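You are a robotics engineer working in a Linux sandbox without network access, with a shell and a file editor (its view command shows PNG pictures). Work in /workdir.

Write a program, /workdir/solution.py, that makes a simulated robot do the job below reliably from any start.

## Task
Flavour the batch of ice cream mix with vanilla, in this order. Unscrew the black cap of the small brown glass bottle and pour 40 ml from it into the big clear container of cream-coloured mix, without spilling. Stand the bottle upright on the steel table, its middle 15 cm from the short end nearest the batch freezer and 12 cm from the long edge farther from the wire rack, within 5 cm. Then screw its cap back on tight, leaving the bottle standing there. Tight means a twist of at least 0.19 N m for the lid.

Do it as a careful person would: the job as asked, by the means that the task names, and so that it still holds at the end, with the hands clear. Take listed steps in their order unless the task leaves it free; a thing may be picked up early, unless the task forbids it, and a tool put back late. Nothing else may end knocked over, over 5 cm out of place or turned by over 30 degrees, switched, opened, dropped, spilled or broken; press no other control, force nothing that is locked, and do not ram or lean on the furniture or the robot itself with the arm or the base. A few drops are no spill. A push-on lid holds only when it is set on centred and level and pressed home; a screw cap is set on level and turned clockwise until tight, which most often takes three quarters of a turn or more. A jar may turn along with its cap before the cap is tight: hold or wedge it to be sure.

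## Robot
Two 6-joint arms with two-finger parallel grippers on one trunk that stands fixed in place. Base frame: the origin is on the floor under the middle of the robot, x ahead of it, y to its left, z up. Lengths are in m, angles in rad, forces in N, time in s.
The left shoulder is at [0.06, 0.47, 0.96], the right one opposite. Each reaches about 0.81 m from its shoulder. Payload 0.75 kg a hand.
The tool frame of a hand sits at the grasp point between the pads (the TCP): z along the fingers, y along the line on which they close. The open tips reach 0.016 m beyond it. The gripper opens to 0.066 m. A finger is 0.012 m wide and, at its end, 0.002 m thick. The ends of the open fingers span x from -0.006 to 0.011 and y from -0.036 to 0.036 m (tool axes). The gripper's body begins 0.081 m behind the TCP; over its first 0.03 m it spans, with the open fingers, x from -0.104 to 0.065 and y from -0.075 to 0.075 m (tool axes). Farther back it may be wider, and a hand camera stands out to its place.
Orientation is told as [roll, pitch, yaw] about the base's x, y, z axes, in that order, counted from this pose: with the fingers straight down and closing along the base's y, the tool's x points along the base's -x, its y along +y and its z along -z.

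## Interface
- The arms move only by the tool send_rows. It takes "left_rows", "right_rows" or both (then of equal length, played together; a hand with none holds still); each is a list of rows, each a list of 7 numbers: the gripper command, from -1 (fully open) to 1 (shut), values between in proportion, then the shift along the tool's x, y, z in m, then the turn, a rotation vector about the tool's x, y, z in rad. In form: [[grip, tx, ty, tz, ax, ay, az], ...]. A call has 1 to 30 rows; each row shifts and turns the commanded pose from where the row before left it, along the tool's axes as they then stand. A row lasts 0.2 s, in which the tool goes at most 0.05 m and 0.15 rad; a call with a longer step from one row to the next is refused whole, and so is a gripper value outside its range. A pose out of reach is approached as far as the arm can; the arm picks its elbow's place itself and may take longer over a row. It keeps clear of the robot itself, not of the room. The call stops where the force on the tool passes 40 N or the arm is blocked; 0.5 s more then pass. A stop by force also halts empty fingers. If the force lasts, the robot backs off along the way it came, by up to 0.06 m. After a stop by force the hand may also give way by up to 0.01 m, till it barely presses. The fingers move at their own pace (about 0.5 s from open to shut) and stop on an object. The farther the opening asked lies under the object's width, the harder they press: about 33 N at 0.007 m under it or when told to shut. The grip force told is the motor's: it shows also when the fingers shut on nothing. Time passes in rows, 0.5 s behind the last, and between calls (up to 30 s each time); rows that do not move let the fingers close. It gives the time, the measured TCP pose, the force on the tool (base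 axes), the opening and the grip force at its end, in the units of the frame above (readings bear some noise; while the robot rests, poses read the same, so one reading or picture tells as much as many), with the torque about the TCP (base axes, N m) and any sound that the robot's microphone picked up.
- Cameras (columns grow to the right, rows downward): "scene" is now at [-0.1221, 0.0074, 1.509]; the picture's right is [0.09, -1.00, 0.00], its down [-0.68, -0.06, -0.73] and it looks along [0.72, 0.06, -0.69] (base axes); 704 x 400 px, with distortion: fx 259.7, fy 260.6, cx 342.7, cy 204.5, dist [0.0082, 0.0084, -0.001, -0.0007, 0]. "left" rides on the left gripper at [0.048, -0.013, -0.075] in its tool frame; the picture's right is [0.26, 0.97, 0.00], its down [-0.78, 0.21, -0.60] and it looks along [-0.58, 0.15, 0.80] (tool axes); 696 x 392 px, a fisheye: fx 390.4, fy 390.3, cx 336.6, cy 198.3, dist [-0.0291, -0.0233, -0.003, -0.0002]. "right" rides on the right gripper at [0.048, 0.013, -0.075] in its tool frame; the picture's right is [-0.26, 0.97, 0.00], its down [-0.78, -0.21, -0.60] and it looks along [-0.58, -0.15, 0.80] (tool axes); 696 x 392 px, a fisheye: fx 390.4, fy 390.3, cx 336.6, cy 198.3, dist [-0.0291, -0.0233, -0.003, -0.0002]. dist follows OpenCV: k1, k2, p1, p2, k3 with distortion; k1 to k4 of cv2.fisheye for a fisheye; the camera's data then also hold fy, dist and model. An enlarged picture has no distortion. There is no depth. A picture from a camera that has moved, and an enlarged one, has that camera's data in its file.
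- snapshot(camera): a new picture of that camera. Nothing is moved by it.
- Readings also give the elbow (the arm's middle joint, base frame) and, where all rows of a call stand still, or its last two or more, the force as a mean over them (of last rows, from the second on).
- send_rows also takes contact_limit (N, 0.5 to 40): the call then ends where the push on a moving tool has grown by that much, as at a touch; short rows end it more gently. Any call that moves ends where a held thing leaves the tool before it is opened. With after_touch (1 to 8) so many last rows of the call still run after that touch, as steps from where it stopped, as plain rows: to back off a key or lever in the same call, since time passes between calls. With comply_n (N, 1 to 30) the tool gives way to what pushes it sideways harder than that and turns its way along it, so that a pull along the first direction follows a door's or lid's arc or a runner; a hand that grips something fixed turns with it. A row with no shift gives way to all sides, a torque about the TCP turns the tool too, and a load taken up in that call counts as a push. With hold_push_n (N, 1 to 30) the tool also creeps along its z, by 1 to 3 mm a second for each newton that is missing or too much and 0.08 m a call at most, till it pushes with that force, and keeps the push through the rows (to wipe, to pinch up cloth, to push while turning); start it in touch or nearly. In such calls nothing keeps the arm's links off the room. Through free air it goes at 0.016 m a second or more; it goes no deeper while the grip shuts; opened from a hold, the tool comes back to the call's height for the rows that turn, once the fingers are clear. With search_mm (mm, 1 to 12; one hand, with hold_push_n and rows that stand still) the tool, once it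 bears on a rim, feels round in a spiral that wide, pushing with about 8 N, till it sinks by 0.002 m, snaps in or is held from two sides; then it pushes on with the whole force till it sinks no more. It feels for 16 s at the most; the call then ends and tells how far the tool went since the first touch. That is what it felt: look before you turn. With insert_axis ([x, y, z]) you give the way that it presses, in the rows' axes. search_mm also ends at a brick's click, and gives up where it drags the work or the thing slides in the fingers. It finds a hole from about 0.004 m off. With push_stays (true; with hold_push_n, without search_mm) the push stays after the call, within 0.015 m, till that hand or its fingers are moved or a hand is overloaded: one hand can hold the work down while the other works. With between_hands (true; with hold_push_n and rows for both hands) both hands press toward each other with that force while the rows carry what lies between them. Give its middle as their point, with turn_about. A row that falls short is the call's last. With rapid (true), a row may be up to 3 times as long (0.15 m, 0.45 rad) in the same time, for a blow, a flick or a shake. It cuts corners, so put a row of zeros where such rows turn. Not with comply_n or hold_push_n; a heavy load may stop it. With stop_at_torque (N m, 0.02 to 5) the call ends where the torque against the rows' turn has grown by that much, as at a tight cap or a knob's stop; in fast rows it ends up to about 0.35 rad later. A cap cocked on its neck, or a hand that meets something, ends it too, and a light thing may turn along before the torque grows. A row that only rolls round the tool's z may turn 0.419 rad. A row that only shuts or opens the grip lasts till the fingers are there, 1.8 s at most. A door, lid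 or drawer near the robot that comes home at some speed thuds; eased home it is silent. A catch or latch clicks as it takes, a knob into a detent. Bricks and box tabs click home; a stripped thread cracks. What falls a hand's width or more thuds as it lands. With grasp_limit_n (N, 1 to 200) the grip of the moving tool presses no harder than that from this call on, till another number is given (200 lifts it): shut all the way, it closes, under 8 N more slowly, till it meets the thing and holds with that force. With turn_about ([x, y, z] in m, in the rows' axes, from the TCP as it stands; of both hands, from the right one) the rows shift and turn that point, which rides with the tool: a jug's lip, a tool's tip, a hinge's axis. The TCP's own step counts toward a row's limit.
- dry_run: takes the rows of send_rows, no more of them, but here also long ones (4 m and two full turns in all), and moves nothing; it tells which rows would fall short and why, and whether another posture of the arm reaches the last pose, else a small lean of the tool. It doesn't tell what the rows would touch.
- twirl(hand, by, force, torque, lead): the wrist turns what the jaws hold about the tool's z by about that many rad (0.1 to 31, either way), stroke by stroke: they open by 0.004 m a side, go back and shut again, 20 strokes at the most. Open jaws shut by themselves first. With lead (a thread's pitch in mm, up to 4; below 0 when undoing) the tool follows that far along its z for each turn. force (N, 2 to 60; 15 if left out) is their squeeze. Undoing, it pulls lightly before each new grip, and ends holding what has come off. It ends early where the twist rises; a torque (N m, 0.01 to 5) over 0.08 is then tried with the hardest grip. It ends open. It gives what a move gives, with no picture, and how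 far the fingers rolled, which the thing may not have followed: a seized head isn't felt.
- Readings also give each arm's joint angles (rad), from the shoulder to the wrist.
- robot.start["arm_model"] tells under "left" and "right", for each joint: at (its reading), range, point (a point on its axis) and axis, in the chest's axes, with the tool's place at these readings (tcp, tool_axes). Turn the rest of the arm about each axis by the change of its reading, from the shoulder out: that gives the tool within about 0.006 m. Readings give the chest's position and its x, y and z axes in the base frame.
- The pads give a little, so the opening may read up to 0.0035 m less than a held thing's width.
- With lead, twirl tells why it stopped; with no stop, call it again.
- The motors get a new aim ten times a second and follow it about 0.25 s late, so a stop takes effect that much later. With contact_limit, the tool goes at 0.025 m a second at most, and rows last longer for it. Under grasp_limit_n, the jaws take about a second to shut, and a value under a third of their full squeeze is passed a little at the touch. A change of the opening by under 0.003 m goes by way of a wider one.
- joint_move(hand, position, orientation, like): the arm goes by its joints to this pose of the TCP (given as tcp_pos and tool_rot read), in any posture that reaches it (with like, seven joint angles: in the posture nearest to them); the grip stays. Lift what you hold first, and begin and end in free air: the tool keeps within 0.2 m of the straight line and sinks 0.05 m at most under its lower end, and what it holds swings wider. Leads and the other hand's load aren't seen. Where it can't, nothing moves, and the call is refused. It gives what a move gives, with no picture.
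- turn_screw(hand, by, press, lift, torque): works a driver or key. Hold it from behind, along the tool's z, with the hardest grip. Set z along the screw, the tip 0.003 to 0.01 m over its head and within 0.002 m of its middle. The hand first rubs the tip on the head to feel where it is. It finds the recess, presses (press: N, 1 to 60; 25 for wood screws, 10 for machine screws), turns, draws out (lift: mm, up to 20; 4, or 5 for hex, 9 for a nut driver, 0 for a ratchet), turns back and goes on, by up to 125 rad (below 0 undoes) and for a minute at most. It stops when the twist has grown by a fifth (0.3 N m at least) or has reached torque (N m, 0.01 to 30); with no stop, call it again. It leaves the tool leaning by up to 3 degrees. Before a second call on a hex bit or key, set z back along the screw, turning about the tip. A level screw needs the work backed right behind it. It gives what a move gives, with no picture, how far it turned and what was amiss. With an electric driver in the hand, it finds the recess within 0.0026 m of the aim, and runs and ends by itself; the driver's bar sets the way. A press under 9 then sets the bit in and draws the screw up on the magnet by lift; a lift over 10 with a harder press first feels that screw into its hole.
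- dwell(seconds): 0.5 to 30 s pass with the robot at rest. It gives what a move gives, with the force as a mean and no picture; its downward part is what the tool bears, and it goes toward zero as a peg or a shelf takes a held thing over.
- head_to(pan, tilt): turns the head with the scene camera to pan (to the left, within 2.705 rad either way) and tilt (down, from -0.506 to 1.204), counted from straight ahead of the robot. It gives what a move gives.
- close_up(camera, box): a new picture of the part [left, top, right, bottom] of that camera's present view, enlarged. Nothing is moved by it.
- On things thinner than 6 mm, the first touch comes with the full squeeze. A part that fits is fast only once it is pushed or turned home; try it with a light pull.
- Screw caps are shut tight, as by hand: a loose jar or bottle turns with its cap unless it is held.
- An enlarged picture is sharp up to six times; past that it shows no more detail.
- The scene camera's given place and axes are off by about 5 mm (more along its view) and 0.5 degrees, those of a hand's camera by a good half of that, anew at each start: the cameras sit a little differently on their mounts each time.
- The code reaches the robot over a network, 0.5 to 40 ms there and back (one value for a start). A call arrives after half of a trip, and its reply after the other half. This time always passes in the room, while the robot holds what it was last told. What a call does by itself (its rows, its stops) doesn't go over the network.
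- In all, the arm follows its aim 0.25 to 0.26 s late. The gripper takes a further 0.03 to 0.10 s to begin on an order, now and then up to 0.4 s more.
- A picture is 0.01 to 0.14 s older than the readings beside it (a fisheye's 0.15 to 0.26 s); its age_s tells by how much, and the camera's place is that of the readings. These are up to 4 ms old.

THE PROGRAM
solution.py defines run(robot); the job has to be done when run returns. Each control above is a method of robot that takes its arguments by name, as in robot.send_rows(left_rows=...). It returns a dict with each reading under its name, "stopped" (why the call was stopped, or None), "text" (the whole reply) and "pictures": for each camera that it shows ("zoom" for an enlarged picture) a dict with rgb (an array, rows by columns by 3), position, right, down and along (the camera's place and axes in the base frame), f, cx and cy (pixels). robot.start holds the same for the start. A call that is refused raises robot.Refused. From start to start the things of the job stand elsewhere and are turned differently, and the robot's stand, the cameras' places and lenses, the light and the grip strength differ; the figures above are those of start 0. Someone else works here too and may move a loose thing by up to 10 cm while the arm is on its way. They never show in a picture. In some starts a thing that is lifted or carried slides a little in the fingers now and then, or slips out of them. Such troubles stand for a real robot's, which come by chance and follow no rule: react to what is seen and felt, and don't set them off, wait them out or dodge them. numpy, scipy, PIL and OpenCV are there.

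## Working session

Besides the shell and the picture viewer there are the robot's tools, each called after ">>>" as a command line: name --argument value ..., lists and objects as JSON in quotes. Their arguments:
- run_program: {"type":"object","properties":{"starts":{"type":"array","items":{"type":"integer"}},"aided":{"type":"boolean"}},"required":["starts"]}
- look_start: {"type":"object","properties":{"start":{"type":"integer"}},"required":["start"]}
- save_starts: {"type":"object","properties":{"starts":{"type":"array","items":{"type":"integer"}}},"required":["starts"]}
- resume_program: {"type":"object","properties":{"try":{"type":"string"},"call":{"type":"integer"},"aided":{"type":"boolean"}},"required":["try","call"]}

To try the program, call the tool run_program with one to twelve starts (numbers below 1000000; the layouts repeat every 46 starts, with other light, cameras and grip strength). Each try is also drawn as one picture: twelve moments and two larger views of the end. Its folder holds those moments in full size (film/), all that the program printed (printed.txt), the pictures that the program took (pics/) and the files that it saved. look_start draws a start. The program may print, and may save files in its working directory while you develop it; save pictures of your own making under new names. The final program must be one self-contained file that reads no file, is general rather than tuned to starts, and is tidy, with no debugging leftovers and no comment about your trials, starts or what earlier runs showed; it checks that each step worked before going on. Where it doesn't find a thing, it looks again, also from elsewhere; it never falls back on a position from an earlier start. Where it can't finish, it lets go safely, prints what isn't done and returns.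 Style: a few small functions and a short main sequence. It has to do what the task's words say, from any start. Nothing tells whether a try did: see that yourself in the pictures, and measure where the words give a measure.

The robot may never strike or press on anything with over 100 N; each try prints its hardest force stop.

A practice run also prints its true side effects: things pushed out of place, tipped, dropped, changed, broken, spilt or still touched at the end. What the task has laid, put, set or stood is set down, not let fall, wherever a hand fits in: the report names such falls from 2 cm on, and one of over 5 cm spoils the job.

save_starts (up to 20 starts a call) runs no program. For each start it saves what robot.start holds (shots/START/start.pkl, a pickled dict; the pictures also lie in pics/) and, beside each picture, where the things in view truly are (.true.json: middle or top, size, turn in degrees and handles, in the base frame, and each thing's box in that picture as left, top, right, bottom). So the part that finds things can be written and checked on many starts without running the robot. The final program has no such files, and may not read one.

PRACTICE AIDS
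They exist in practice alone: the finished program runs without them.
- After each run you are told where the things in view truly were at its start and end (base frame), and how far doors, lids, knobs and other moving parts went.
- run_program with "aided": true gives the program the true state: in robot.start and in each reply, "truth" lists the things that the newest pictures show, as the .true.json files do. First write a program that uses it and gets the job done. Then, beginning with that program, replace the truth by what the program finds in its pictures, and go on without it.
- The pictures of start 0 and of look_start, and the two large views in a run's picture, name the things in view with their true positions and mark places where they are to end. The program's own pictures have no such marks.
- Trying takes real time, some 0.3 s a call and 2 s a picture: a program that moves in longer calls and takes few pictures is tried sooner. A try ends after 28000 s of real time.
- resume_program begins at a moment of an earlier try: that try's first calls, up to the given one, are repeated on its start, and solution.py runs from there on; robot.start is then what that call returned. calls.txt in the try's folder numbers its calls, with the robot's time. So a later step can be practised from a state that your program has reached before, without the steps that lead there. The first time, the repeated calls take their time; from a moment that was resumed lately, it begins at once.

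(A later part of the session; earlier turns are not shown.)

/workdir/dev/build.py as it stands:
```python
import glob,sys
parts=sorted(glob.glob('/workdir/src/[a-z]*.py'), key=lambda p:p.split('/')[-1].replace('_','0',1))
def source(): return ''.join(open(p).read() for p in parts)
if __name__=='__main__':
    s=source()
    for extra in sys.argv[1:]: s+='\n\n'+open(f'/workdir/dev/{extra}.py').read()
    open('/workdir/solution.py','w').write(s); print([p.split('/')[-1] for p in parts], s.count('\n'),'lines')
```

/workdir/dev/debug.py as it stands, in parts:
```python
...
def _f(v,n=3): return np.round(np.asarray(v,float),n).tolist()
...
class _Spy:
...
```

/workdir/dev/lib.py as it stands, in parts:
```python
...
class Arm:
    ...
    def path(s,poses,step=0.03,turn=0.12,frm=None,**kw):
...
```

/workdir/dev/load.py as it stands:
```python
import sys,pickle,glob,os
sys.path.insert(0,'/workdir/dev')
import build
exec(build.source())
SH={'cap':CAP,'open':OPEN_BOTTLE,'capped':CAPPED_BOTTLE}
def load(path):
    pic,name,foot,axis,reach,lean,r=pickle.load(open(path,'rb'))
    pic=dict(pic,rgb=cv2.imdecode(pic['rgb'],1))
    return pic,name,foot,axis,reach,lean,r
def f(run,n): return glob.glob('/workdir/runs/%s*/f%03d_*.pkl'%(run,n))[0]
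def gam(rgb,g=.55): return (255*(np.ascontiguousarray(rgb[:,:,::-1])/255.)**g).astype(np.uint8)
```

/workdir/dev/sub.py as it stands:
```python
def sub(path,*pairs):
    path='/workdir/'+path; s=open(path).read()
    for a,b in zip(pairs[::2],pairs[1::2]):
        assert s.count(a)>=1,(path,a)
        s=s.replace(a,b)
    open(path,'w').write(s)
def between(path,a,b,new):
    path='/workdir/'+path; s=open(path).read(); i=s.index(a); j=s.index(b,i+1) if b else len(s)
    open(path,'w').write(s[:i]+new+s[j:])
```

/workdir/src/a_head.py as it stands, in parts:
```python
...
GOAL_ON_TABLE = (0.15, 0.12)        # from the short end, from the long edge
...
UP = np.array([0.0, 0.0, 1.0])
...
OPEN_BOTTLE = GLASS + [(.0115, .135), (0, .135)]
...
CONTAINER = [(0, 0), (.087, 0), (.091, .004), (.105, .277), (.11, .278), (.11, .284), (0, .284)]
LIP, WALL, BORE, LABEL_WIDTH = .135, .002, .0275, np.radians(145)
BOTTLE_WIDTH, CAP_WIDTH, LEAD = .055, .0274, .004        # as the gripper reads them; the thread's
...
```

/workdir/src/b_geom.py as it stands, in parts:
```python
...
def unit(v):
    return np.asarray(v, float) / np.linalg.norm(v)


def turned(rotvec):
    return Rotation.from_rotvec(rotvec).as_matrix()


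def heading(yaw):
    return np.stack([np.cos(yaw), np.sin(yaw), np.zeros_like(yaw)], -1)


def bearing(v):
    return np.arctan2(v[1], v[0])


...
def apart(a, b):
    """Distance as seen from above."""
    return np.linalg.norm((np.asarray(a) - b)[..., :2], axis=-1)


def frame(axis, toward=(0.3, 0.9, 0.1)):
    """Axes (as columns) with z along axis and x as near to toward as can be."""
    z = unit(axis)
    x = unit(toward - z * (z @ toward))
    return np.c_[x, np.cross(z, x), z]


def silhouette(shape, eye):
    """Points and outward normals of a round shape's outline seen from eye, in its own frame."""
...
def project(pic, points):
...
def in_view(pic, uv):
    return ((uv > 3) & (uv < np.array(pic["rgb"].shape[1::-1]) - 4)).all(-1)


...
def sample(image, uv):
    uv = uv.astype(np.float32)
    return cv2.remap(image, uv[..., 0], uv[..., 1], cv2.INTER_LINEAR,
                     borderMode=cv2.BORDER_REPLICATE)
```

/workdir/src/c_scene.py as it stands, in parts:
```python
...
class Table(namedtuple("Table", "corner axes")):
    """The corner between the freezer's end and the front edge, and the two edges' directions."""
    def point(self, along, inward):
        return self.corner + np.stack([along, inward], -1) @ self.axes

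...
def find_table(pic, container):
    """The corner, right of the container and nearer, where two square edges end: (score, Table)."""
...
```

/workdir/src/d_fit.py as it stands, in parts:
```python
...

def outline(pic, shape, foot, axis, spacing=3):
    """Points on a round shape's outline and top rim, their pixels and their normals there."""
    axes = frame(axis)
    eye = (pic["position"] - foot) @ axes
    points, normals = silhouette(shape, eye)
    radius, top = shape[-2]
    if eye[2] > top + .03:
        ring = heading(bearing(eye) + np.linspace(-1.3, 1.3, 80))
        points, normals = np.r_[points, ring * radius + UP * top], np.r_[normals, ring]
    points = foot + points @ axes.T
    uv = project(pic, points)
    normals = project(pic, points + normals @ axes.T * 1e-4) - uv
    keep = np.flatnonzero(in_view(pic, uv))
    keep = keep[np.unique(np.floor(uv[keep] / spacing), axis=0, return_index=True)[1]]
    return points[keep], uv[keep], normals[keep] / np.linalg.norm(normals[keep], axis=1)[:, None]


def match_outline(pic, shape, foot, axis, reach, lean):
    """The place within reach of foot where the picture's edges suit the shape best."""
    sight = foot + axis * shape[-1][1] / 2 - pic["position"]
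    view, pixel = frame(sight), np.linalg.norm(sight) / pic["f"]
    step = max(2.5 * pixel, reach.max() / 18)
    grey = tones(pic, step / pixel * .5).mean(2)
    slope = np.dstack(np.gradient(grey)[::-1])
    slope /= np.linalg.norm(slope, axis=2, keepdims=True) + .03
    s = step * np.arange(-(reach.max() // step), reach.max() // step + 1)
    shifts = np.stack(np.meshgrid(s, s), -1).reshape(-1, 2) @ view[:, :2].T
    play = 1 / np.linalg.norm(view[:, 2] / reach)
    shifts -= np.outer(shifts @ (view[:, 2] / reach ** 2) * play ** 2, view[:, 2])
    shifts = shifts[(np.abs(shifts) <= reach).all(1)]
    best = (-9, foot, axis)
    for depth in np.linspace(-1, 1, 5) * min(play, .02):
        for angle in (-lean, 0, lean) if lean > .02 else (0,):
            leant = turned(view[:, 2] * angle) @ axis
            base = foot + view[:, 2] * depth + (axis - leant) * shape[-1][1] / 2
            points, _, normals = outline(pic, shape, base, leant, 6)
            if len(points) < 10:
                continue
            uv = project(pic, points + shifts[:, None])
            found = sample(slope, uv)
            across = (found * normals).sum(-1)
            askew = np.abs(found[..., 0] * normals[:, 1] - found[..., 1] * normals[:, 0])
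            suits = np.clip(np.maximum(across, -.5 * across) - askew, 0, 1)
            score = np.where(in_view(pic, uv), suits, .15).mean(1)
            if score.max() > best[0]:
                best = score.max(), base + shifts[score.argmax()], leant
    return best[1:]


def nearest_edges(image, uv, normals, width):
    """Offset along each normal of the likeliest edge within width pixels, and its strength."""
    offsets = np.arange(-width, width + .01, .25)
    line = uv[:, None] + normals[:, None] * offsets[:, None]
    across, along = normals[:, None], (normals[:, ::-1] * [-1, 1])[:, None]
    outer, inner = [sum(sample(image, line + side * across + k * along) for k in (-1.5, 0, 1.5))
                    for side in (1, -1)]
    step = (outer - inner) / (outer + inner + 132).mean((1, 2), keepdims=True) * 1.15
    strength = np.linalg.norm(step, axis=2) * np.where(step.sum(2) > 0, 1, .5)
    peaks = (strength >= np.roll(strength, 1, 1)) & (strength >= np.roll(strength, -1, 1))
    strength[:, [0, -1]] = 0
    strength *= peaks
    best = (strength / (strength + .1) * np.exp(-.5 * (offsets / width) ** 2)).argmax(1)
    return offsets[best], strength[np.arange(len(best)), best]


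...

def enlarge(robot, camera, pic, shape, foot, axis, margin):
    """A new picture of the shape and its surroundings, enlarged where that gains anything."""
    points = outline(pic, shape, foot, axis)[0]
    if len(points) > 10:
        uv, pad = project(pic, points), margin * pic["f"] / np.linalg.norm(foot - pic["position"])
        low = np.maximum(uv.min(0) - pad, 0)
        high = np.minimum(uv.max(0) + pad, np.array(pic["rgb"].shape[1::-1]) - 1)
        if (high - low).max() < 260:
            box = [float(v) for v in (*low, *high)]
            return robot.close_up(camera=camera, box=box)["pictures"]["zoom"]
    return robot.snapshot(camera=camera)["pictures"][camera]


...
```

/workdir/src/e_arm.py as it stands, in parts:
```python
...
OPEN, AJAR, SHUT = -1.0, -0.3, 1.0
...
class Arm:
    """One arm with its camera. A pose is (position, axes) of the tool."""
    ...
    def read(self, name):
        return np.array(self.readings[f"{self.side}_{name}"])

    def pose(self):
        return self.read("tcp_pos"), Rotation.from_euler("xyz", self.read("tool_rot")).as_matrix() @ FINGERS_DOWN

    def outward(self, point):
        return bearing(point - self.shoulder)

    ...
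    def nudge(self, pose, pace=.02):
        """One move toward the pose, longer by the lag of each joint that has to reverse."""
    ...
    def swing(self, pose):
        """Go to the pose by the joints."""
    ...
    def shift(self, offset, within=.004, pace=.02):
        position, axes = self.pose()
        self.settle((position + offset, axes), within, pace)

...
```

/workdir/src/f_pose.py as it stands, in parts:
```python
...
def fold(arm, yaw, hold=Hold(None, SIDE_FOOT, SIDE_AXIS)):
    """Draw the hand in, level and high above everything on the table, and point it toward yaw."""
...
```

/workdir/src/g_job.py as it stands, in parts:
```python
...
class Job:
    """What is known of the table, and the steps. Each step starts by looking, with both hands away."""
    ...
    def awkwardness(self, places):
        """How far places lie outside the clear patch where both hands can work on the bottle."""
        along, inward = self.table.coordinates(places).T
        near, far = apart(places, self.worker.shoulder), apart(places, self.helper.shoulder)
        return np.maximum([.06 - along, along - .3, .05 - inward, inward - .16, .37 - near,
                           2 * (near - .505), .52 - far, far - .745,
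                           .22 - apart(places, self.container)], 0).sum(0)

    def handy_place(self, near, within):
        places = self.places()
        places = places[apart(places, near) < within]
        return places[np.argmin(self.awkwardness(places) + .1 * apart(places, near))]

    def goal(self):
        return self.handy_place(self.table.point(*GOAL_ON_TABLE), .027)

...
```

```bash
cd /workdir && cp -r src /tmp/src_v25 && cat > /tmp/e.py <<'E'
import sys; sys.path.insert(0,'dev')
from sub import *
between('src/d_fit.py','def outline(','def match_outline(','''def outline(pic, shape, foot, axis, spacing=3):
    """Points in view on a round shape's outline, their pixels and their normals there."""
    axes = frame(axis)
    eye = (pic["position"] - foot) @ axes
    points, normals = silhouette(shape, eye)
    if shape in (OPEN_BOTTLE, NECK) and eye[2] > LIP + .03:
        ring = heading(bearing(eye) + np.linspace(-1.4, 1.4, 160))
        points, normals = np.r_[points, ring * MOUTH + UP * LIP], np.r_[normals, ring]
    points = foot + points @ axes.T
    uv = project(pic, points)
    normals = project(pic, points + normals @ axes.T * 1e-4) - uv
    keep = np.flatnonzero(in_view(pic, uv))
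    keep = keep[np.unique(np.floor(uv[keep] / spacing), axis=0, return_index=True)[1]]
    return points[keep], uv[keep], normals[keep] / np.linalg.norm(normals[keep], axis=1)[:, None]


''')
between('src/d_fit.py','def nearest_edges(','def enlarge(','''def edge_profiles(image, uv, normals, offsets):
    """For each outline point, how clear an edge lies at each offset along its normal."""
    line = uv[:, None] + normals[:, None] * offsets[:, None]
    across, along = normals[:, None], (normals[:, ::-1] * [-1, 1])[:, None]
    outer, inner = [sum(sample(image, line + side * across + k * along) for k in (-1.5, 0, 1.5))
                    for side in (1, -1)]
    step = (outer - inner) / (outer + inner + 132).mean((1, 2), keepdims=True) * 1.15
    strength = np.linalg.norm(step, axis=2) * np.where(step.sum(2) > 0, 1, .5)
    peaks = (strength >= np.roll(strength, 1, 1)) & (strength >= np.roll(strength, -1, 1))
    peaks[:, [0, -1]] = False
    return peaks * strength ** 2 / (strength ** 2 + .06 ** 2)


def fit(pic, shape, foot, axis, reach, lean=.06):
    """A round shape's foot and axis near the given ones, and the share of its outline seen.

    reach tells how far the shape may lie off, for all or for each of x, y and z; lean is the
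    same for its axis. The search tries many small moves at once, in ever finer rounds.
    """
    image = cv2.GaussianBlur(pic["rgb"].astype(np.float32), (0, 0), .9)
    half, reach = (shape[0][1] + shape[-1][1]) / 2, np.ones(3) * reach
    prior, stiffness = (foot + axis * half, axis), 3 / np.r_[reach, lean, lean] ** 2
    foot, axis, spread = match_outline(pic, shape, foot, axis, reach, lean)
    trials = np.r_[np.zeros((1, 5)), np.random.default_rng(0).normal(size=(2500, 5))]
    for spread in np.geomspace(spread, .35, 8):
        points, uv, normals = outline(pic, shape, foot, axis, 4)
        if len(points) < 10:
            return foot, axis, 0.0
        offsets = np.linspace(-1, 1, 61) * max(3 * spread, 3)
        edges = edge_profiles(image, uv, normals, offsets)
        blur = np.exp(-.5 * ((offsets - offsets[:, None]) / max(spread / 3, .5)) ** 2)
        suits = (edges[:, None] * blur).max(2)
        pivots, middle = frame(axis)[:, :2], foot + axis * half
        moves = [*np.eye(3), *(np.cross(p, points - middle) for p in pivots.T)]
        jacobian = np.stack([((project(pic, points + m * 1e-5) - uv) * normals).sum(1) * 1e5
                             for m in moves], 1)
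        tightness = jacobian.T @ jacobian * 3 / len(points) / spread ** 2 + np.diag(stiffness)
        changes = trials @ np.linalg.inv(np.linalg.cholesky(tightness))
        index = np.clip(np.round(changes @ jacobian.T / offsets[31]) + 30, 0, 60).astype(int)
        home = np.r_[prior[0] - middle, np.cross(axis, prior[1]) @ pivots]
        score = suits[np.arange(len(points)), index].mean(1) - .015 * (changes - home) ** 2 @ stiffness
        change = changes[np.argsort(score)[-6:]].mean(0)
        axis = turned(pivots @ change[3:]) @ axis
        foot = middle + change[:3] - axis * half
    return foot, axis, float(np.mean(edges[:, 18:43].max(1) > .3))


''')
sub('src/d_fit.py','''    sight = foot + axis * shape[-1][1] / 2 - pic["position"]
''','''    half = (shape[0][1] + shape[-1][1]) / 2
    sight = foot + axis * half - pic["position"]
''','(axis - leant) * shape[-1][1] / 2','(axis - leant) * half','    return best[1:]\n','    return *best[1:], 1.5 * step / pixel + 2\n',
'''suit the shape best."""''','''suit the shape best.

    Tells the foot, the axis and by how many pixels they may still be off.
    """''')
sub('src/a_head.py','CAP = [','NECK = [(0, .1177)] + OPEN_BOTTLE[-5:]\nCAP = [','LIP, WALL,','LIP, MOUTH, WALL,','= .135, .002,','= .135, .0115, .002,')
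E
python3 /tmp/e.py; cat dev/sub.py; cat > dev/tfit.py <<'E'
exec(open('/workdir/dev/load.py').read())
import time
files=sorted(sum([glob.glob('/workdir/runs/%s*/f*.pkl'%p) for p in sys.argv[1].split(',')],[]))
pat=sys.argv[2] if len(sys.argv)>2 else ''
rng=np.random.default_rng(1)
for p in files:
    if pat not in p: continue
    pic,name,foot,axis,reach,lean,r=load(p); shape=SH[name]; H=shape[-1][1]
    t=time.time(); a=fit(pic,shape,foot,axis,reach,lean); dt=time.time()-t
    outs=[fit(pic,shape,foot+rng.uniform(-.3,.3,3)*reach,unit(axis+rng.uniform(-.3,.3,3)*lean),reach,lean) for _ in range(4)]
    tops=np.array([o[0]+o[1]*H for o in outs+[a]]); 
    print(p[14:].replace('.pkl','').ljust(32),name.ljust(6),'f%5d'%pic['f'],'q %.2f->%.2f'%(r[2],a[2]),'dtop',np.round((a[0]+a[1]*H-r[0]-r[1]*H)*1e3,1),'spread',np.round(np.ptp(tops,axis=0)*1e3,1),'ax %.1f'%np.degrees(np.ptp([o[1] for o in outs+[a]],axis=0).max()),'%.2fs'%dt)
E
python3 dev/tfit.py 025_start0
```

```text
def sub(path,*pairs):
    path='/workdir/'+path; s=open(path).read()
    for a,b in zip(pairs[::2],pairs[1::2]):
        assert s.count(a)>=1,(path,a)
        s=s.replace(a,b)
    open(path,'w').write(s)
def between(path,a,b,new):
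    path='/workdir/'+path; s=open(path).read(); i=s.index(a); j=s.index(b,i+1) if b else len(s)
    open(path,'w').write(s[:i]+new+s[j:])
025_start0/f001_spot             capped f 1674 q 0.93->0.98 dtop [-0. -0. -0.] spread [0.2 0.1 0.1] ax 0.1 0.33s
025_start0/f002_spot             capped f 1685 q 0.94->0.99 dtop [-0.  0.  0.] spread [0.1 0.1 0.1] ax 0.1 0.35s
025_start0/f003_close_in         capped f  390 q 0.84->0.84 dtop [-0. -0. -0.] spread [0.2 0.3 0.2] ax 0.4 0.49s
025_start0/f004_close_in         capped f  390 q 0.81->0.84 dtop [-0.  -0.1 -0. ] spread [0.1 0.1 0.2] ax 0.1 0.42s
025_start0/f005_close_in         capped f  390 q 0.81->0.85 dtop [-0.7 -0.7 -0. ] spread [0.1 0.1 0. ] ax 0.1 0.36s
025_start0/f006_look_at_load     capped f  390 q 0.80->0.86 dtop [0. 0. 0.] spread [1.7 0.1 0.5] ax 0.2 0.26s
025_start0/f007_spot             capped f 1646 q 0.92->0.99 dtop [0. 0. 0.] spread [0.2 0.  0.2] ax 0.1 0.24s
025_start0/f008_close_in         capped f 1023 q 0.72->0.81 dtop [1.1 0.3 2.6] spread [1.3 0.7 0.3] ax 1.1 0.38s
025_start0/f009_close_in         capped f 1154 q 0.60->0.70 dtop [1.4 0.7 2.7] spread [0.9 0.2 1.7] ax 0.5 0.55s
025_start0/f010_spot             capped f 1643 q 0.36->0.45 dtop [ 0.1 -0.  -0. ] spread [0.3 0.1 0.2] ax 0.2 0.30s
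025_start0/f011_spot             capped f 1859 q 0.17->0.21 dtop [-0.  -0.1  0. ] spread [10.1  0.9  0.2] ax 0.1 0.32s
025_start0/f012_close_in         capped f  390 q 0.76->0.78 dtop [-0.4  0.6 -0.2] spread [0.4 0.7 0.1] ax 0.5 0.63s
025_start0/f013_close_in         capped f  390 q 0.83->0.82 dtop [ 0.1 -0.3  0. ] spread [0.2 0.4 0.1] ax 0.2 0.45s
025_start0/f014_close_in         capped f  390 q 0.84->0.87 dtop [ 0.  -0.1 -0.1] spread [0.1 0.4 0.1] ax 0.3 0.37s
025_start0/f015_spot             open   f 1681 q 0.98->0.99 dtop [-0.  0.  0.] spread [0.1 0.  0.2] ax 0.0 0.29s
025_start0/f016_spot             open   f 1676 q 0.98->0.99 dtop [-0. -0.  0.] spread [0.1 0.1 0.2] ax 0.0 0.27s
025_start0/f017_close_in         open   f  390 q 0.99->1.00 dtop [0.2 0.3 0.1] spread [0.1 0.2 0.1] ax 0.2 0.56s
025_start0/f018_close_in         open   f  390 q 0.98->0.97 dtop [-0.1 -0.  -0.1] spread [0.2 0.4 0.2] ax 0.3 0.43s
025_start0/f019_close_in         open   f  390 q 0.91->0.92 dtop [0.1 0.1 0. ] spread [0.1 0.1 0.1] ax 0.1 0.36s
025_start0/f020_look_at_load     open   f  390 q 0.69->0.94 dtop [ 0.6  0.1 -0.1] spread [0.1 0.  0.1] ax 0.1 0.25s
025_start0/f021_look_at_load     open   f  390 q 0.92->0.96 dtop [0.1 0.  0.1] spread [0.1 0.1 0.2] ax 0.1 0.22s
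025_start0/f022_look_at_load     open   f  390 q 0.88->0.91 dtop [0.1 0.  0. ] spread [0.1 0.  0. ] ax 0.0 0.24s
025_start0/f023_look_at_load     open   f  390 q 0.95->0.96 dtop [-0.1 -0.1  0.1] spread [0.1 0.  0.1] ax 0.1 0.19s
025_start0/f024_look_at_load     open   f  390 q 0.94->0.95 dtop [ 0. -0. -0.] spread [0.2 0.1 0.1] ax 0.1 0.19s
025_start0/f025_look_at_load     open   f  390 q 0.73->0.92 dtop [ 0.3 -0.  -0.2] spread [0.1 0.  0.1] ax 0.1 0.26s
025_start0/f026_look_at_load     open   f  390 q 0.83->0.94 dtop [-1.3 -0.1 -0.1] spread [0.1 0.1 0.1] ax 0.1 0.25s
025_start0/f027_spot             open   f 1708 q 0.90->0.95 dtop [-0.1 -0.  -0. ] spread [0.1 0.  0.2] ax 0.0 0.25s
025_start0/f028_spot             open   f 1710 q 0.93->0.95 dtop [-0. -0. -0.] spread [0.3 0.1 0.2] ax 0.1 0.26s
025_start0/f029_spot             cap    f 3927 q 0.65->0.65 dtop [-0.1  0.  -0. ] spread [0.5 0.2 0.1] ax 0.1 0.22s
025_start0/f030_close_in         cap    f  390 q 0.97->0.96 dtop [ 0.1 -0.   0.1] spread [0.1 0.  0.3] ax 0.3 0.14s
025_start0/f031_close_in         cap    f 1078 q 0.55->0.73 dtop [-1.1 -0.2  0.4] spread [0. 0. 0.] ax 0.2 0.19s
025_start0/f032_spot             open   f 1713 q 0.85->0.88 dtop [-0.2 -0.  -0.1] spread [0.3 0.  0.2] ax 0.1 0.33s
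025_start0/f033_close_in         open   f  390 q 0.84->0.91 dtop [ 3.2 -4.3  1.2] spread [0.8 1.3 0.1] ax 0.9 0.47s
025_start0/f034_close_in         open   f  390 q 0.87->0.89 dtop [0. 0. 0.] spread [0.1 0.2 0.1] ax 0.2 0.52s
025_start0/f035_close_in         open   f  390 q 0.85->0.88 dtop [-0.1  0.1 -0.1] spread [0.2 0.5 0.1] ax 4.4 0.44s
025_start0/f036_look_at_load     cap    f  390 q 0.75->0.80 dtop [ 0.2  0.  -0.1] spread [1.3 0.6 1.6] ax 0.6 0.12s
025_start0/f037_close_in         open   f  936 q 0.49->0.74 dtop [1.8 0.6 6.6] spread [0.  0.  0.2] ax 0.0 0.51s
025_start0/f038_close_in         open   f 1214 q 0.58->0.70 dtop [-0.1 -0.  -0.4] spread [0.  0.  0.1] ax 0.5 0.60s
025_start0/f039_look_at_load     cap    f  390 q 0.69->0.74 dtop [ 0.  -0.   0.1] spread [0.2 0.  0.1] ax 0.4 0.12s
025_start0/f040_close_in         open   f  945 q 0.63->0.75 dtop [-0.  -0.  -0.3] spread [0.  0.  0.2] ax 0.0 0.52s
025_start0/f041_close_in         open   f 1198 q 0.48->0.61 dtop [-0.3 -0.1 -1.3] spread [0.2 0.1 0.8] ax 0.5 0.67s
```

```bash
cd /workdir && ./show 025_start1 | tail -22; ./show 025_start4 | tail -22
```

```text
  File "solution.py", line 655, in fold
    arm.swing(pose)
    ~~~~~~~~~^^^^^^
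  File "solution.py", line 1086, in g
    c=_R.get('calls',0); r=f(s,*a,**k)
                           ~^^^^^^^^^^
  File "solution.py", line 567, in swing
    self.readings.update(self.robot.joint_move(
                         ~~~~~~~~~~~~~~~~~~~~~^
        hand=self.side, position=pose[0].tolist(), orientation=angles.tolist(),
        ^^^^^^^^^^^^^^^^^^^^^^^^^^^^^^^^^^^^^^^^^^^^^^^^^^^^^^^^^^^^^^^^^^^^^^^
        like=[float(q) for q in self.inverse(pose)]))
        ^^^^^^^^^^^^^^^^^^^^^^^^^^^^^^^^^^^^^^^^^^^^
  File "solution.py", line 1111, in g
    _R['calls']=_R.get('calls',0)+1; r=f(*a,**k)
                                       ~^^^^^^^^
           ~~~~~~~~~~~~^^
Refused: it found no way there; nothing moved
                           ~^^^^^^^^^^
  File "solution.py", line 880, in unscrew
    zoom = self.carry_bottle(lambda: self.awkwardness(self.bottle) > .02,
                             lambda: self.handy_place(self.bottle, 1))
  File "solution.py", line 857, in carry_bottle
    self.lift_bottle(arm)
    ~~~~~~~~~~~~~~~~^^^^^
  File "solution.py", line 1086, in g
    c=_R.get('calls',0); r=f(s,*a,**k)
                           ~^^^^^^^^^^
  File "solution.py", line 826, in lift_bottle
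    arm.shift(UP * .025, .008, .008)
    ~~~~~~~~~^^^^^^^^^^^^^^^^^^^^^^^
  File "solution.py", line 576, in shift
    self.settle((position + offset, axes), within, pace)
    ~~~~~~~~~~~^^^^^^^^^^^^^^^^^^^^^^^^^^^^^^^^^^^^^^^^^
  File "solution.py", line 1086, in g
    c=_R.get('calls',0); r=f(s,*a,**k)
                           ~^^^^^^^^^^
  File "solution.py", line 559, in settle
    raise Trouble(f"the {self.side} arm was stopped: {self.readings['stopped']}")
<run_path>.Trouble: the right arm was stopped: stopped in row 2 (right hand): the force on the tool passed its limit at 40 N (the readings are from after the stop); the comman
```

```bash
cd /workdir && ./show 025_start1 '^\[' | tail -22; ./show 025_start4 '^\[' | tail -14; grep STOPPED runs/025_start4/printed.txt
```

```text
[107.4 #73]   set_grip r -1.0 w 0.0659 F 0 (1)
[110.8 #75]   settle r [0.439, -0.095, 1.094] err [2.8, 1.3, -7.4] [-0.1, 0.4, -0.7] q [0.78, 0.63, 0.0, 0.55, 0.0, 1.79, -0.49] (2)
[112.3 #76]   swing r [0.273, -0.259, 1.204] err [6.2, 5.7, -7.7] [-0.7, 0.8, -0.1] q [0.78, -0.05, 0.0, 1.16, 0.0, 2.05, -0.5] (1)
[114.6 #77]   swing r [0.316, -0.217, 1.34] err [5.7, 4.7, -8.8] [-1.4, 1.3, -0.1] q [0.78, -0.52, 0.0, 1.64, 0.0, 0.69, -0.0] (1)
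[115.9 #78]   swing r [0.404, -0.364, 1.34] err [7.1, 3.5, -9.0] [-0.4, 1.3, 0.2] q [0.3, -0.52, 0.0, 1.65, 0.0, 0.68, -0.0] (1)
[115.9 #78] POUR
[115.9 #79]   find_container 1.85 [0.566, -0.258, 0.89]
[115.9 #81]   fit 8 spot open q 0.88 foot [0.3241, -0.132, 0.8903] d mm [2.3, -0.5, 0.1] axis [0.001, 0.009, 1.0]
[115.9 #81] LIFT_BOTTLE right
[115.9 #81] HOLD_BOTTLE right
[118.3 #82]   swing r [0.282, -0.186, 1.34] err [5.7, 3.9, -9.4] [-1.2, 0.9, -0.4] q [0.9, -0.52, 0.0, 1.66, -0.0, 0.68, 0.0] (1)
[120.5 #83]   swing r [0.275, -0.224, 1.085] err [2.7, 1.0, -4.9] [-0.8, 0.6, -0.3] q [0.54, -0.64, 0.0, 2.59, -1.37, -0.53, 1.21] (1)
[120.5 #85]   fit 9 spot open q 0.91 foot [0.3241, -0.132, 0.8903] d mm [-0.0, 0.0, 0.1] axis [0.001, 0.009, 1.0]
[122.7 #86]   settle r [0.275, -0.224, 0.985] err [2.8, 1.5, -1.9] [-0.3, -0.1, 0.1] q [0.54, -0.31, 0.0, 2.8, -0.76, -0.83, 0.43] (1)
[122.7 #87]   fit 10 close_in open q 0.95 foot [0.3214, -0.1271, 0.8801] d mm [-2.7, 5.0, -10.1] axis [0.034, 0.036, 0.999]
[124.5 #88]   settle r [0.297, -0.173, 0.967] err [-1.6, -0.7, -2.8] [-0.5, 0.4, 0.1] q [0.73, -0.12, 0.0, 2.67, -0.49, -0.75, 0.29] (1)
[124.5 #89]   fit 11 close_in open q 0.96 foot [0.3219, -0.1228, 0.8834] d mm [0.6, 4.3, 3.3] axis [0.035, 0.036, 0.999]
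[125.9 #90]   settle r [0.314, -0.139, 0.961] err [1.1, -0.4, -1.2] [-0.3, -0.0, -0.1] q [0.79, 0.0, 0.0, 2.54, -0.38, -0.74, 0.23] (1)
[125.9 #91]   fit 12 close_in open q 0.83 foot [0.3231, -0.1234, 0.8848] d mm [1.2, -0.6, 1.3] axis [0.022, 0.023, 0.999]
[131.2 #97]   settle r [0.326, -0.119, 0.956] err [0.3, -1.0, 0.2] [0.1, 0.3, -0.3] q [0.82, 0.08, 0.0, 2.48, -0.34, -0.77, 0.2] (6)
[132.9 #98]   set_grip r 1.0 w 0.0537 F 33 (1)
[135.2 #100]   settle r [0.326, -0.12, 0.981] err [-0.6, 0.5, -0.3] [-0.1, 0.2, 0.4] q [0.81, -0.01, 0.0, 2.45, -0.4, -0.66, 0.28] (2)
[ 13.2 #15] LIFT_BOTTLE right
[ 13.2 #15] HOLD_BOTTLE right
[ 24.7 #16]   swing r [0.175, -0.129, 1.34] err [2.4, 2.9, -5.9] [-0.8, 0.3, -0.3] q [1.24, -0.53, 0.0, 1.66, -0.0, 0.67, 0.0] (1)
[ 26.4 #17]   swing r [0.262, 0.128, 1.084] err [-1.0, -2.1, -12.4] [-1.4, 0.5, -0.0] q [1.24, 0.33, 0.0, 1.6, 0.01, -0.12, -0.01] (1)
[ 26.4 #19]   fit 2 spot capped q 0.86 foot [0.296, 0.2271, 0.89] d mm [0.1, 0.1, 0.0] axis [0.001, -0.002, 1.0]
[ 29.0 #21]   settle r [0.262, 0.128, 0.984] err [0.1, -0.0, -3.6] [-0.5, -0.7, 0.2] q [1.24, 0.48, 0.0, 1.71, 0.0, -0.41, -0.02] (2)
[ 29.0 #22]   fit 3 close_in capped q 0.81 foot [0.3037, 0.2276, 0.8923] d mm [7.9, 0.6, 2.3] axis [0.037, -0.011, 0.999]
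[ 30.8 #23]   settle r [0.288, 0.174, 0.976] err [-0.1, -1.5, 0.0] [-0.2, 0.2, 0.0] q [1.23, 0.63, 0.0, 1.45, -0.01, -0.3, 0.05] (1)
[ 30.8 #24]   fit 4 close_in capped q 0.75 foot [0.3047, 0.2343, 0.8912] d mm [1.0, 6.7, -1.1] axis [0.059, -0.005, 0.998]
[ 32.4 #25]   settle r [0.302, 0.214, 0.968] err [-0.3, -0.1, -1.0] [-0.2, 0.0, 0.3] q [1.23, 0.79, 0.0, 1.18, -0.03, -0.17, 0.08] (1)
[ 32.4 #26]   fit 5 close_in capped q 0.82 foot [0.302, 0.2326, 0.8922] d mm [-2.7, -1.7, 1.1] axis [0.052, -0.011, 0.999]
[ 39.4 #34]   settle r [0.307, 0.235, 0.963] err [-0.2, 0.6, 0.7] [0.1, -0.3, -0.0] q [1.24, 0.88, 0.0, 1.03, 0.02, -0.12, 0.03] (8)
[ 40.5 #35]   set_grip r 1.0 w 0.0541 F 32 (1)
[ 43.3 #38]   STOPPED send_rows stopped in row 2 (right hand): the force on the tool passed its limit at 40 N (the readings are from after the stop); the commanded pose is now
[ 43.3 #38]   STOPPED send_rows stopped in row 2 (right hand): the force on the tool passed its limit at 40 N (the readings are from after the stop); the commanded pose is now the measured one
```

```bash
cd /workdir && cat > dev/x_res.py <<'E'
def run(robot):
    robot=_Spy(robot); rd=dict(robot.start)
    st=dict(robot.start); st['pictures']={s:robot.snapshot(camera=s)['pictures'][s] for s in('right',)}
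    class R:
        start=st
        def __getattr__(s,n): return getattr(robot,n)
    arm=Arm(R(),'right',rd); arm.grip=SHUT
    def st_(tag): print(tag,_f(arm.pose()[0],4),'q',_f(arm.read('joint angles'),2),'F',arm.read('contact_force'),'T',arm.read('wrist_torque'))
    st_('start')
    if arm.pose()[0][1]<0:
        for k in range(6):
            try:
                fold(arm,arm.outward(arm.pose()[0])); st_('folded'); break
            except robot.Refused as e: print('refused',e)
            if k: arm.shift(UP*.03,.01); st_('up')
    else:
        p,a=arm.pose()
        for dz in (.01,.02,.03,.025,.02,.03,.05,.03,.02):
            arm.nudge((p+UP*dz,a),.008); st_('dz %.3f'%dz)
        for back in (.02,.04,.06,.08):
            for dz in (.04,.025):
                arm.nudge((p+UP*dz-back*heading(arm.outward(p)),a),.008); st_('back %.2f dz %.3f'%(back,dz))
E
python3 dev/build.py debug x_res
```

```text
['a_head.py', 'b_geom.py', 'c_scene.py', 'd_fit.py', 'd2_bottle.py', 'e_arm.py', 'f_pose.py', 'g_job.py'] 1152 lines
```

>>> resume_program --try "025_start1" --call 100 --aided true

```text
start 1: the program ran to its end; ended at 137 s after 3 calls; force stops 1, the hardest at 40 N; side effects: none; picture: runs/027_start1/film.png
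truly, at the start (base frame, m): vanilla extract bottle middle [0.32, -0.126, 0.957], turned -124.0 degrees; clear mix container middle [0.563, -0.253, 1.032], turned -171.0 degrees; big white pail middle [0.45, 0.321, 1.007], turned -20.0 degrees; tall white ice cream tub middle [0.45, 0.321, 1.027], turned -90.0 degrees; white tasting spoon middle [0.471, 0.561, 0.951], turned -50.0 degrees; white tasting spoon middle [0.48, 0.578, 0.946], turned -58.0 degrees; caramel-stained tasting spoon middle [0.491, 0.586, 0.943], turned -66.0 degrees; tub of tasting spoons middle [0.49, 0.588, 0.946], turned -90.0 degrees; white tasting spoon middle [0.504, 0.589, 0.946], turned -74.0 degrees; white tasting spoon middle [0.524, 0.585, 0.952], turned -81.0 degrees; lid middle [0.32, -0.126, 1.021], turned -124.0 degrees; soap pump middle [0.479, 0.1, 1.066], slid to -0.0 (shut 0.0, open 0.013); lid middle [0.745, 0.428, 1.183], turned -80.0 degrees
truly, at the end (base frame, m): vanilla extract bottle middle [0.443, -0.09, 0.957], turned -70.0 degrees; clear mix container middle [0.563, -0.253, 1.032], turned -171.0 degrees; big white pail middle [0.45, 0.321, 1.007], turned -20.0 degrees; tall white ice cream tub middle [0.45, 0.321, 1.027], turned -90.0 degrees; lid middle [0.443, -0.09, 1.021], turned -70.0 degrees; lid middle [0.745, 0.428, 1.183], turned -80.0 degrees; soap pump middle [0.479, 0.1, 1.066], slid to -0.0 (shut 0.0, open 0.013)
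truly, parts that move: soap pump slides from 0 (shut) to 13 (open) mm: -0 at the start, -0 to -0 on the way, -0 at the end
start [0.3264, -0.1192, 0.988] q [0.82, -0.02, 0.0, 2.45, -0.39, -0.66, 0.27] F [ 0.5  0.9 -8.4] T [-0.38  0.19 -0.09]
[  0.0 #2]   swing r [0.307, -0.208, 1.34] err [7.1, 5.9, -15.2] [-1.3, 1.4, -0.1] q [0.81, -0.52, 0.0, 1.67, 0.0, 0.67, 0.0] (1)
[  0.0 #3]   swing r [0.278, -0.183, 1.34] err [5.8, 4.7, -12.6] [-1.5, 1.2, -0.4] q [0.92, -0.52, 0.0, 1.66, -0.01, 0.68, 0.01] (1)
folded [0.2835, -0.1786, 1.3274] q [0.92, -0.52, 0.0, 1.66, -0.01, 0.68, 0.01] F [ 0.9  1.7 -3.6] T [-0.17  0.07 -0.04]
```

>>> resume_program --try "025_start4" --call 35 --aided true

```text
start 4: the program ran to its end; ended at 63 s after 18 calls; force stops 3, the hardest at 40 N; side effects: vanilla extract is still touched; picture: runs/028_start4/film.png
truly, at the start (base frame, m): vanilla extract bottle middle [0.3, 0.229, 0.957], turned -139.0 degrees; clear mix container middle [0.572, 0.122, 1.032], turned 146.0 degrees; soap pump middle [0.479, 0.35, 1.066], slid to -0.0 (shut 0.0, open 0.013); big white pail middle [0.45, 0.571, 1.007], turned -20.0 degrees; tall white ice cream tub middle [0.45, 0.571, 1.027], turned -90.0 degrees; lid middle [0.3, 0.229, 1.021], turned -139.0 degrees; lilac hand soap middle [0.475, 0.353, 0.965], turned 2.0 degrees; white spatula middle [0.716, 0.471, 1.011], turned -70.0 degrees; short white ice cream tub middle [0.7, 0.465, 0.998], turned -90.0 degrees
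truly, at the end (base frame, m): vanilla extract bottle middle [0.272, 0.153, 0.983], turned -139.0 degrees; clear mix container middle [0.572, 0.122, 1.032], turned 146.0 degrees; lid middle [0.271, 0.152, 1.046], turned -139.0 degrees; soap pump middle [0.479, 0.35, 1.066], slid to -0.0 (shut 0.0, open 0.013); lilac hand soap middle [0.475, 0.353, 0.965], turned 2.0 degrees; big white pail middle [0.45, 0.571, 1.007], turned -20.0 degrees; tall white ice cream tub middle [0.45, 0.571, 1.027], turned -90.0 degrees
truly, parts that move: soap pump slides from 0 (shut) to 13 (open) mm: -0 at the start, -0 to -0 on the way, -0 at the end
-21.6] T [-0.17  0.01  0.04]
[  0.0 #5]   STOPPED send_rows stopped in row 3 (right hand): the force on the tool passed its limit at 40 N (the readings are from after the stop); the commanded pose is now the measured one
dz 0.025 [0.3042, 0.2352, 0.9693] q [1.24, 0.86, 0.0, 1.02, 0.06, -0.06, -0.02] F [ 1.8  1.2 -2.5] T [ 0.35 -0.21 -0.01]
dz 0.020 [0.3059, 0.2346, 0.9704] q [1.24, 0.86, 0.0, 1.02, 0.09, -0.08, -0.03] F [ 9.3 21.1 -5.3] T [-0.35  0.02  0.08]
dz 0.030 [0.3059, 0.2343, 0.9682] q [1.24, 0.86, 0.0, 1.02, 0.04, -0.06, 0.02] F [  5.2  12.3 -15.2] T [ 0.31 -0.16  0.01]
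[  0.0 #8]   STOPPED send_rows stopped in row 6 (right hand): the arm was blocked; the commanded pose is now the measured one
dz 0.050 [0.3058, 0.2354, 0.9728] q [1.24, 0.86, 0.0, 0.99, -0.03, -0.01, 0.08] F [ 0.8  3.9 -1.6] T [ 0.39 -0.1  -0.03]
dz 0.030 [0.3082, 0.2347, 0.9729] q [1.23, 0.86, 0.0, 1.01, 0.05, -0.05, -0.0] F [12.8 29.4 -7. ] T [-0.36  0.09  0.04]
dz 0.020 [0.3069, 0.2347, 0.9737] q [1.23, 0.86, 0.0, 1.02, -0.01, -0.08, 0.06] F [11.4 35.1 -9.3] T [-0.34  0.19 -0.05]
[  0.0 #11]   STOPPED send_rows stopped in row 2 (right hand): the force on the tool passed its limit at 40 N (the readings are from after the stop); the commanded pose is now the measured one
back 0.02 dz 0.040 [0.3054, 0.232, 0.9634] q [1.23, 0.86, 0.0, 1.04, -0.01, -0.08, 0.06] F [ -7.2 -25.5  -3.4] T [ 0.32 -0.16  0.03]
back 0.02 dz 0.025 [0.3013, 0.2169, 0.9626] q [1.23, 0.8, 0.0, 1.16, 0.02, -0.14, 0.03] F [ 12.   34.7 -11.5] T [-0.36  0.19 -0.04]
[  0.0 #13]   STOPPED send_rows stopped in row 2 (right hand): the force on the tool passed its limit at 40 N (the readings are from after the stop); the commanded pose is now the measured one
back 0.04 dz 0.040 [0.3001, 0.2144, 0.9625] q [1.23, 0.79, 0.0, 1.18, 0.03, -0.15, 0.01] F [ -9.7 -23.7  -1. ] T [ 0.38 -0.07 -0.04]
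back 0.04 dz 0.025 [0.2932, 0.1992, 0.9654] q [1.24, 0.73, 0.0, 1.29, 0.0, -0.2, 0.05] F [10.  28.2 -9.1] T [-0.36  0.06  0.06]
back 0.06 dz 0.040 [0.2869, 0.177, 1.0037] q [1.24, 0.6, 0.0, 1.41, 0.04, -0.23, 0.01] F [ 9.5 24.  -8.5] T [-0.35  0.05  0.04]
back 0.06 dz 0.025 [0.2854, 0.1776, 1.0036] q [1.24, 0.61, 0.0, 1.42, 0.01, -0.26, 0.04] F [2.3 3.1 3.2] T [-0.35  0.06  0.05]
back 0.08 dz 0.040 [0.2795, 0.1606, 0.9884] q [1.24, 0.57, 0.0, 1.51, 0.01, -0.27, 0.04] F [ 8.7 24.8 -8.1] T [-0.33  0.14 -0.01]
back 0.08 dz 0.025 [0.2792, 0.1586, 0.9873] q [1.24, 0.56, 0.0, 1.53, 0.02, -0.3, 0.03] F [ 9.7 22.1 -9. ] T [-0.35  0.09  0.09]
```

```bash
cd /workdir && cat > dev/layouts.py <<'E'
exec(open('/workdir/dev/load.py').read())
import json
out={}
for n in range(34):
    st=pickle.load(open('/workdir/shots/%d/start.pkl'%n,'rb')); pic=st['pictures']['scene']
    T={t['name']:t for t in json.load(open('/workdir/shots/%d/pics/000_scene.true.json'%n))['things']}
    c=np.array(T['clear mix container']['centre']); c[2]=.89
    b=np.array(T['vanilla extract bottle']['centre']) if 'vanilla extract bottle' in T else np.full(3,np.nan); b[2]=.89
    s,tb=find_table(pic,c); out[n]=(tb.corner,tb.axes,b,c,T.get('vanilla extract bottle',{}).get('yaw'))
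pickle.dump(out,open('/workdir/dev/layouts.pkl','wb'))
E
python3 dev/layouts.py; cat > /tmp/a.py <<'E'
exec(open('/workdir/dev/load.py').read())
L=pickle.load(open('/workdir/dev/layouts.pkl','rb'))
class A: pass
for n,(corner,axes,b,c,yaw) in L.items():
    j=Job.__new__(Job); j.table=Table(corner,axes); j.container=c; j.bottle=b
    arms=[A(),A()]
    for a,s in zip(arms,(-1,1)): a.shoulder=np.array([.06,.47*s,.96]); a.n='RL'[s>0]
    g=j.table.point(*GOAL_ON_TABLE); j.worker,j.helper=sorted(arms,key=lambda a:apart(g,a.shoulder))
    d=lambda p:'%.2f/%.2f'%(apart(p,j.worker.shoulder),apart(p,j.helper.shoulder))
    print(n,j.worker.n,'corner',np.round(corner[:2],2),'yaw %3.0f'%np.degrees(bearing(axes[1])),'bottle',d(b),'awk %.2f'%j.awkwardness(b),'handy',d(j.handy_place(b,1)),'goal',d(g),'->',d(j.goal()),'cont',d(c),'g-c %.2f b-c %.2f'%(apart(j.goal(),c),apart(b,c)))
E
python3 /tmp/a.py
```

```text
0 R corner [ 0.23 -0.25] yaw   0 bottle 0.58/0.49 awk 0.18 handy 0.50/0.54 goal 0.47/0.64 -> 0.45/0.63 cont 0.61/0.74 g-c 0.22 b-c 0.27
1 R corner [ 0.23 -0.36] yaw   0 bottle 0.43/0.65 awk 0.00 handy 0.43/0.65 goal 0.39/0.74 -> 0.39/0.73 cont 0.55/0.88 g-c 0.22 b-c 0.27
2 R corner [ 0.29 -0.35] yaw   0 bottle 0.58/0.52 awk 0.24 handy 0.50/0.59 goal 0.44/0.75 -> 0.42/0.74 cont 0.63/0.77 g-c 0.21 b-c 0.27
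3 R corner [ 0.23 -0.35] yaw   0 bottle 0.45/0.60 awk 0.00 handy 0.45/0.60 goal 0.40/0.73 -> 0.40/0.72 cont 0.62/0.79 g-c 0.24 b-c 0.29
4 L corner [ 0.22 -0.1 ] yaw   1 bottle 0.34/0.74 awk 0.06 handy 0.37/0.72 goal 0.50/0.59 -> 0.50/0.59 cont 0.62/0.78 g-c 0.24 b-c 0.29
5 R corner [ 0.23 -0.09] yaw -44 bottle 0.67/0.61 awk 0.32 handy 0.50/0.66 goal 0.54/0.64 -> 0.52/0.65 cont 0.62/0.90 g-c 0.27 b-c 0.30
6 L corner [ 0.23 -0.11] yaw   1 bottle 0.51/0.66 awk 0.08 handy 0.50/0.62 goal 0.51/0.59 -> 0.50/0.59 cont 0.61/0.79 g-c 0.24 b-c 0.17
7 L corner [ 0.22 -0.1 ] yaw   0 bottle 0.42/0.63 awk 0.00 handy 0.43/0.63 goal 0.51/0.59 -> 0.50/0.59 cont 0.61/0.82 g-c 0.26 b-c 0.29
8 R corner [ 0.23 -0.34] yaw   0 bottle 0.49/0.63 awk 0.00 handy 0.49/0.63 goal 0.40/0.72 -> 0.40/0.72 cont 0.62/0.80 g-c 0.24 b-c 0.23
9 L corner [ 0.23 -0.1 ] yaw   0 bottle 0.52/0.62 awk 0.03 handy 0.50/0.62 goal 0.51/0.60 -> 0.50/0.60 cont 0.62/0.82 g-c 0.27 b-c 0.24
10 L corner [ 0.23 -0.09] yaw   0 bottle 0.35/0.69 awk 0.02 handy 0.37/0.68 goal 0.50/0.60 -> 0.50/0.60 cont 0.61/0.80 g-c 0.25 b-c 0.31
11 R corner [ 0.23 -0.4 ] yaw   0 bottle 0.49/0.55 awk 0.07 handy 0.43/0.61 goal 0.36/0.78 -> 0.38/0.75 cont 0.58/0.83 g-c 0.22 b-c 0.32
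12 L corner [ 0.24 -0.1 ] yaw   1 bottle 0.37/0.70 awk 0.00 handy 0.37/0.70 goal 0.51/0.60 -> 0.50/0.60 cont 0.60/0.82 g-c 0.25 b-c 0.28
13 R corner [ 0.23 -0.1 ] yaw -44 bottle 0.79/0.61 awk 0.66 handy 0.50/0.66 goal 0.54/0.65 -> 0.51/0.66 cont 0.64/0.87 g-c 0.24 b-c 0.33
14 L corner [ 0.23 -0.1 ] yaw   0 bottle 0.32/0.73 awk 0.08 handy 0.37/0.71 goal 0.51/0.59 -> 0.50/0.59 cont 0.58/0.81 g-c 0.25 b-c 0.29
15 R corner [ 0.25 -0.35] yaw   0 bottle 0.45/0.65 awk 0.00 handy 0.45/0.65 goal 0.40/0.74 -> 0.40/0.74 cont 0.58/0.86 g-c 0.22 b-c 0.27
16 R corner [ 0.28 -0.32] yaw   0 bottle 0.48/0.59 awk 0.02 handy 0.49/0.60 goal 0.46/0.72 -> 0.45/0.70 cont 0.58/0.86 g-c 0.21 b-c 0.31
17 R corner [ 0.23 -0.3 ] yaw   0 bottle 0.63/0.51 awk 0.32 handy 0.50/0.57 goal 0.43/0.69 -> 0.43/0.68 cont 0.60/0.83 g-c 0.23 b-c 0.31
18 R corner [ 0.24 -0.1 ] yaw -43 bottle 0.65/0.61 awk 0.30 handy 0.50/0.64 goal 0.54/0.65 -> 0.52/0.66 cont 0.63/0.89 g-c 0.25 b-c 0.28
19 R corner [ 0.22 -0.34] yaw   0 bottle 0.40/0.70 awk 0.00 handy 0.40/0.70 goal 0.40/0.72 -> 0.40/0.72 cont 0.62/0.78 g-c 0.24 b-c 0.25
20 R corner [ 0.23 -0.4 ] yaw   0 bottle 0.47/0.58 awk 0.04 handy 0.43/0.62 goal 0.36/0.78 -> 0.37/0.76 cont 0.61/0.84 g-c 0.25 b-c 0.33
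21 L corner [ 0.28 -0.05] yaw   0 bottle 0.40/0.68 awk 0.01 handy 0.41/0.68 goal 0.50/0.66 -> 0.50/0.67 cont 0.63/0.87 g-c 0.24 b-c 0.31
22 R corner [ 0.24 -0.1 ] yaw -44 bottle 0.63/0.60 awk 0.25 handy 0.50/0.64 goal 0.54/0.66 -> 0.51/0.66 cont 0.60/0.87 g-c 0.22 b-c 0.27
23 L corner [0.23 0.01] yaw   0 bottle 0.37/0.67 awk 0.00 handy 0.37/0.67 goal 0.42/0.70 -> 0.42/0.70 cont 0.59/0.88 g-c 0.26 b-c 0.33
24 R corner [ 0.24 -0.31] yaw   1 bottle 0.48/0.58 awk 0.00 handy 0.48/0.57 goal 0.43/0.69 -> 0.42/0.68 cont 0.59/0.80 g-c 0.22 b-c 0.27
25 L corner [ 0.23 -0.09] yaw   1 bottle 0.36/0.71 awk 0.01 handy 0.37/0.70 goal 0.50/0.60 -> 0.50/0.61 cont 0.59/0.81 g-c 0.24 b-c 0.28
26 R corner [ 0.23 -0.4 ] yaw   0 bottle 0.53/0.61 awk 0.10 handy 0.48/0.64 goal 0.36/0.77 -> 0.38/0.75 cont 0.61/0.80 g-c 0.25 b-c 0.22
27 R corner [ 0.24 -0.35] yaw   0 bottle 0.53/0.55 awk 0.10 handy 0.50/0.58 goal 0.40/0.73 -> 0.40/0.73 cont 0.59/0.91 g-c 0.26 b-c 0.37
28 L corner [ 0.23 -0.1 ] yaw   1 bottle 0.47/0.64 awk 0.00 handy 0.47/0.64 goal 0.50/0.60 -> 0.50/0.60 cont 0.60/0.81 g-c 0.24 b-c 0.22
29 R corner [ 0.22 -0.3 ] yaw   0 bottle 0.64/0.43 awk 0.48 handy 0.50/0.53 goal 0.42/0.68 -> 0.43/0.68 cont 0.62/0.78 g-c 0.23 b-c 0.36
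30 R corner [ 0.23 -0.4 ] yaw   0 bottle 0.55/0.54 awk 0.18 handy 0.46/0.63 goal 0.37/0.78 -> 0.38/0.75 cont 0.60/0.82 g-c 0.24 b-c 0.29
31 R corner [ 0.28 -0.56] yaw   1 bottle 0.42/0.73 awk 0.07 handy 0.37/0.75 goal 0.35/0.94 -> 0.36/0.92 cont 0.59/0.95 g-c 0.23 b-c 0.28
32 L corner [ 0.23 -0.1 ] yaw   0 bottle 0.36/0.75 awk 0.04 handy 0.38/0.72 goal 0.51/0.59 -> 0.50/0.60 cont 0.60/0.79 g-c 0.23 b-c 0.25
33 R corner [ 0.25 -0.08] yaw -45 bottle 0.70/0.58 awk 0.40 handy 0.51/0.63 goal 0.56/0.65 -> 0.53/0.66 cont 0.62/0.88 g-c 0.23 b-c 0.32
```

```bash
cd /workdir && cat > dev/x_res.py <<'E'
def run(robot):
    robot=_Spy(robot); rd=dict(robot.start)
    st=dict(robot.start); st['pictures']={s:robot.snapshot(camera=s)['pictures'][s] for s in('right',)}
    class R:
        start=st
        def __getattr__(s,n): return getattr(robot,n)
    arm=Arm(R(),'right',rd); arm.grip=SHUT
    def st_(tag): print(tag,'d %.3f'%apart(arm.pose()[0],arm.shoulder),_f(arm.pose()[0],4),'q',_f(arm.read('joint angles'),2),'F',arm.read('contact_force'))
    st_('start')
    p,a=arm.pose()
    def go(back,dz):
        try: Arm.swing(arm,(p+UP*dz-back*heading(arm.outward(p)),a))
        except (Trouble,robot.Refused) as e: print('!!',str(e)[:60])
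        st_('back %.3f dz %.3f'%(back,dz))
    for back,dz in ((0,.04),(.03,.04),(.06,.04),(0,.04),(-.02,.04),(.0,.04),(-.03,.04),(-.025,.04),(-.02,.04),(.05,.04)): go(back,dz)
E
python3 dev/build.py debug x_res
```

```text
['a_head.py', 'b_geom.py', 'c_scene.py', 'd_fit.py', 'd2_bottle.py', 'e_arm.py', 'f_pose.py', 'g_job.py'] 1145 lines
```

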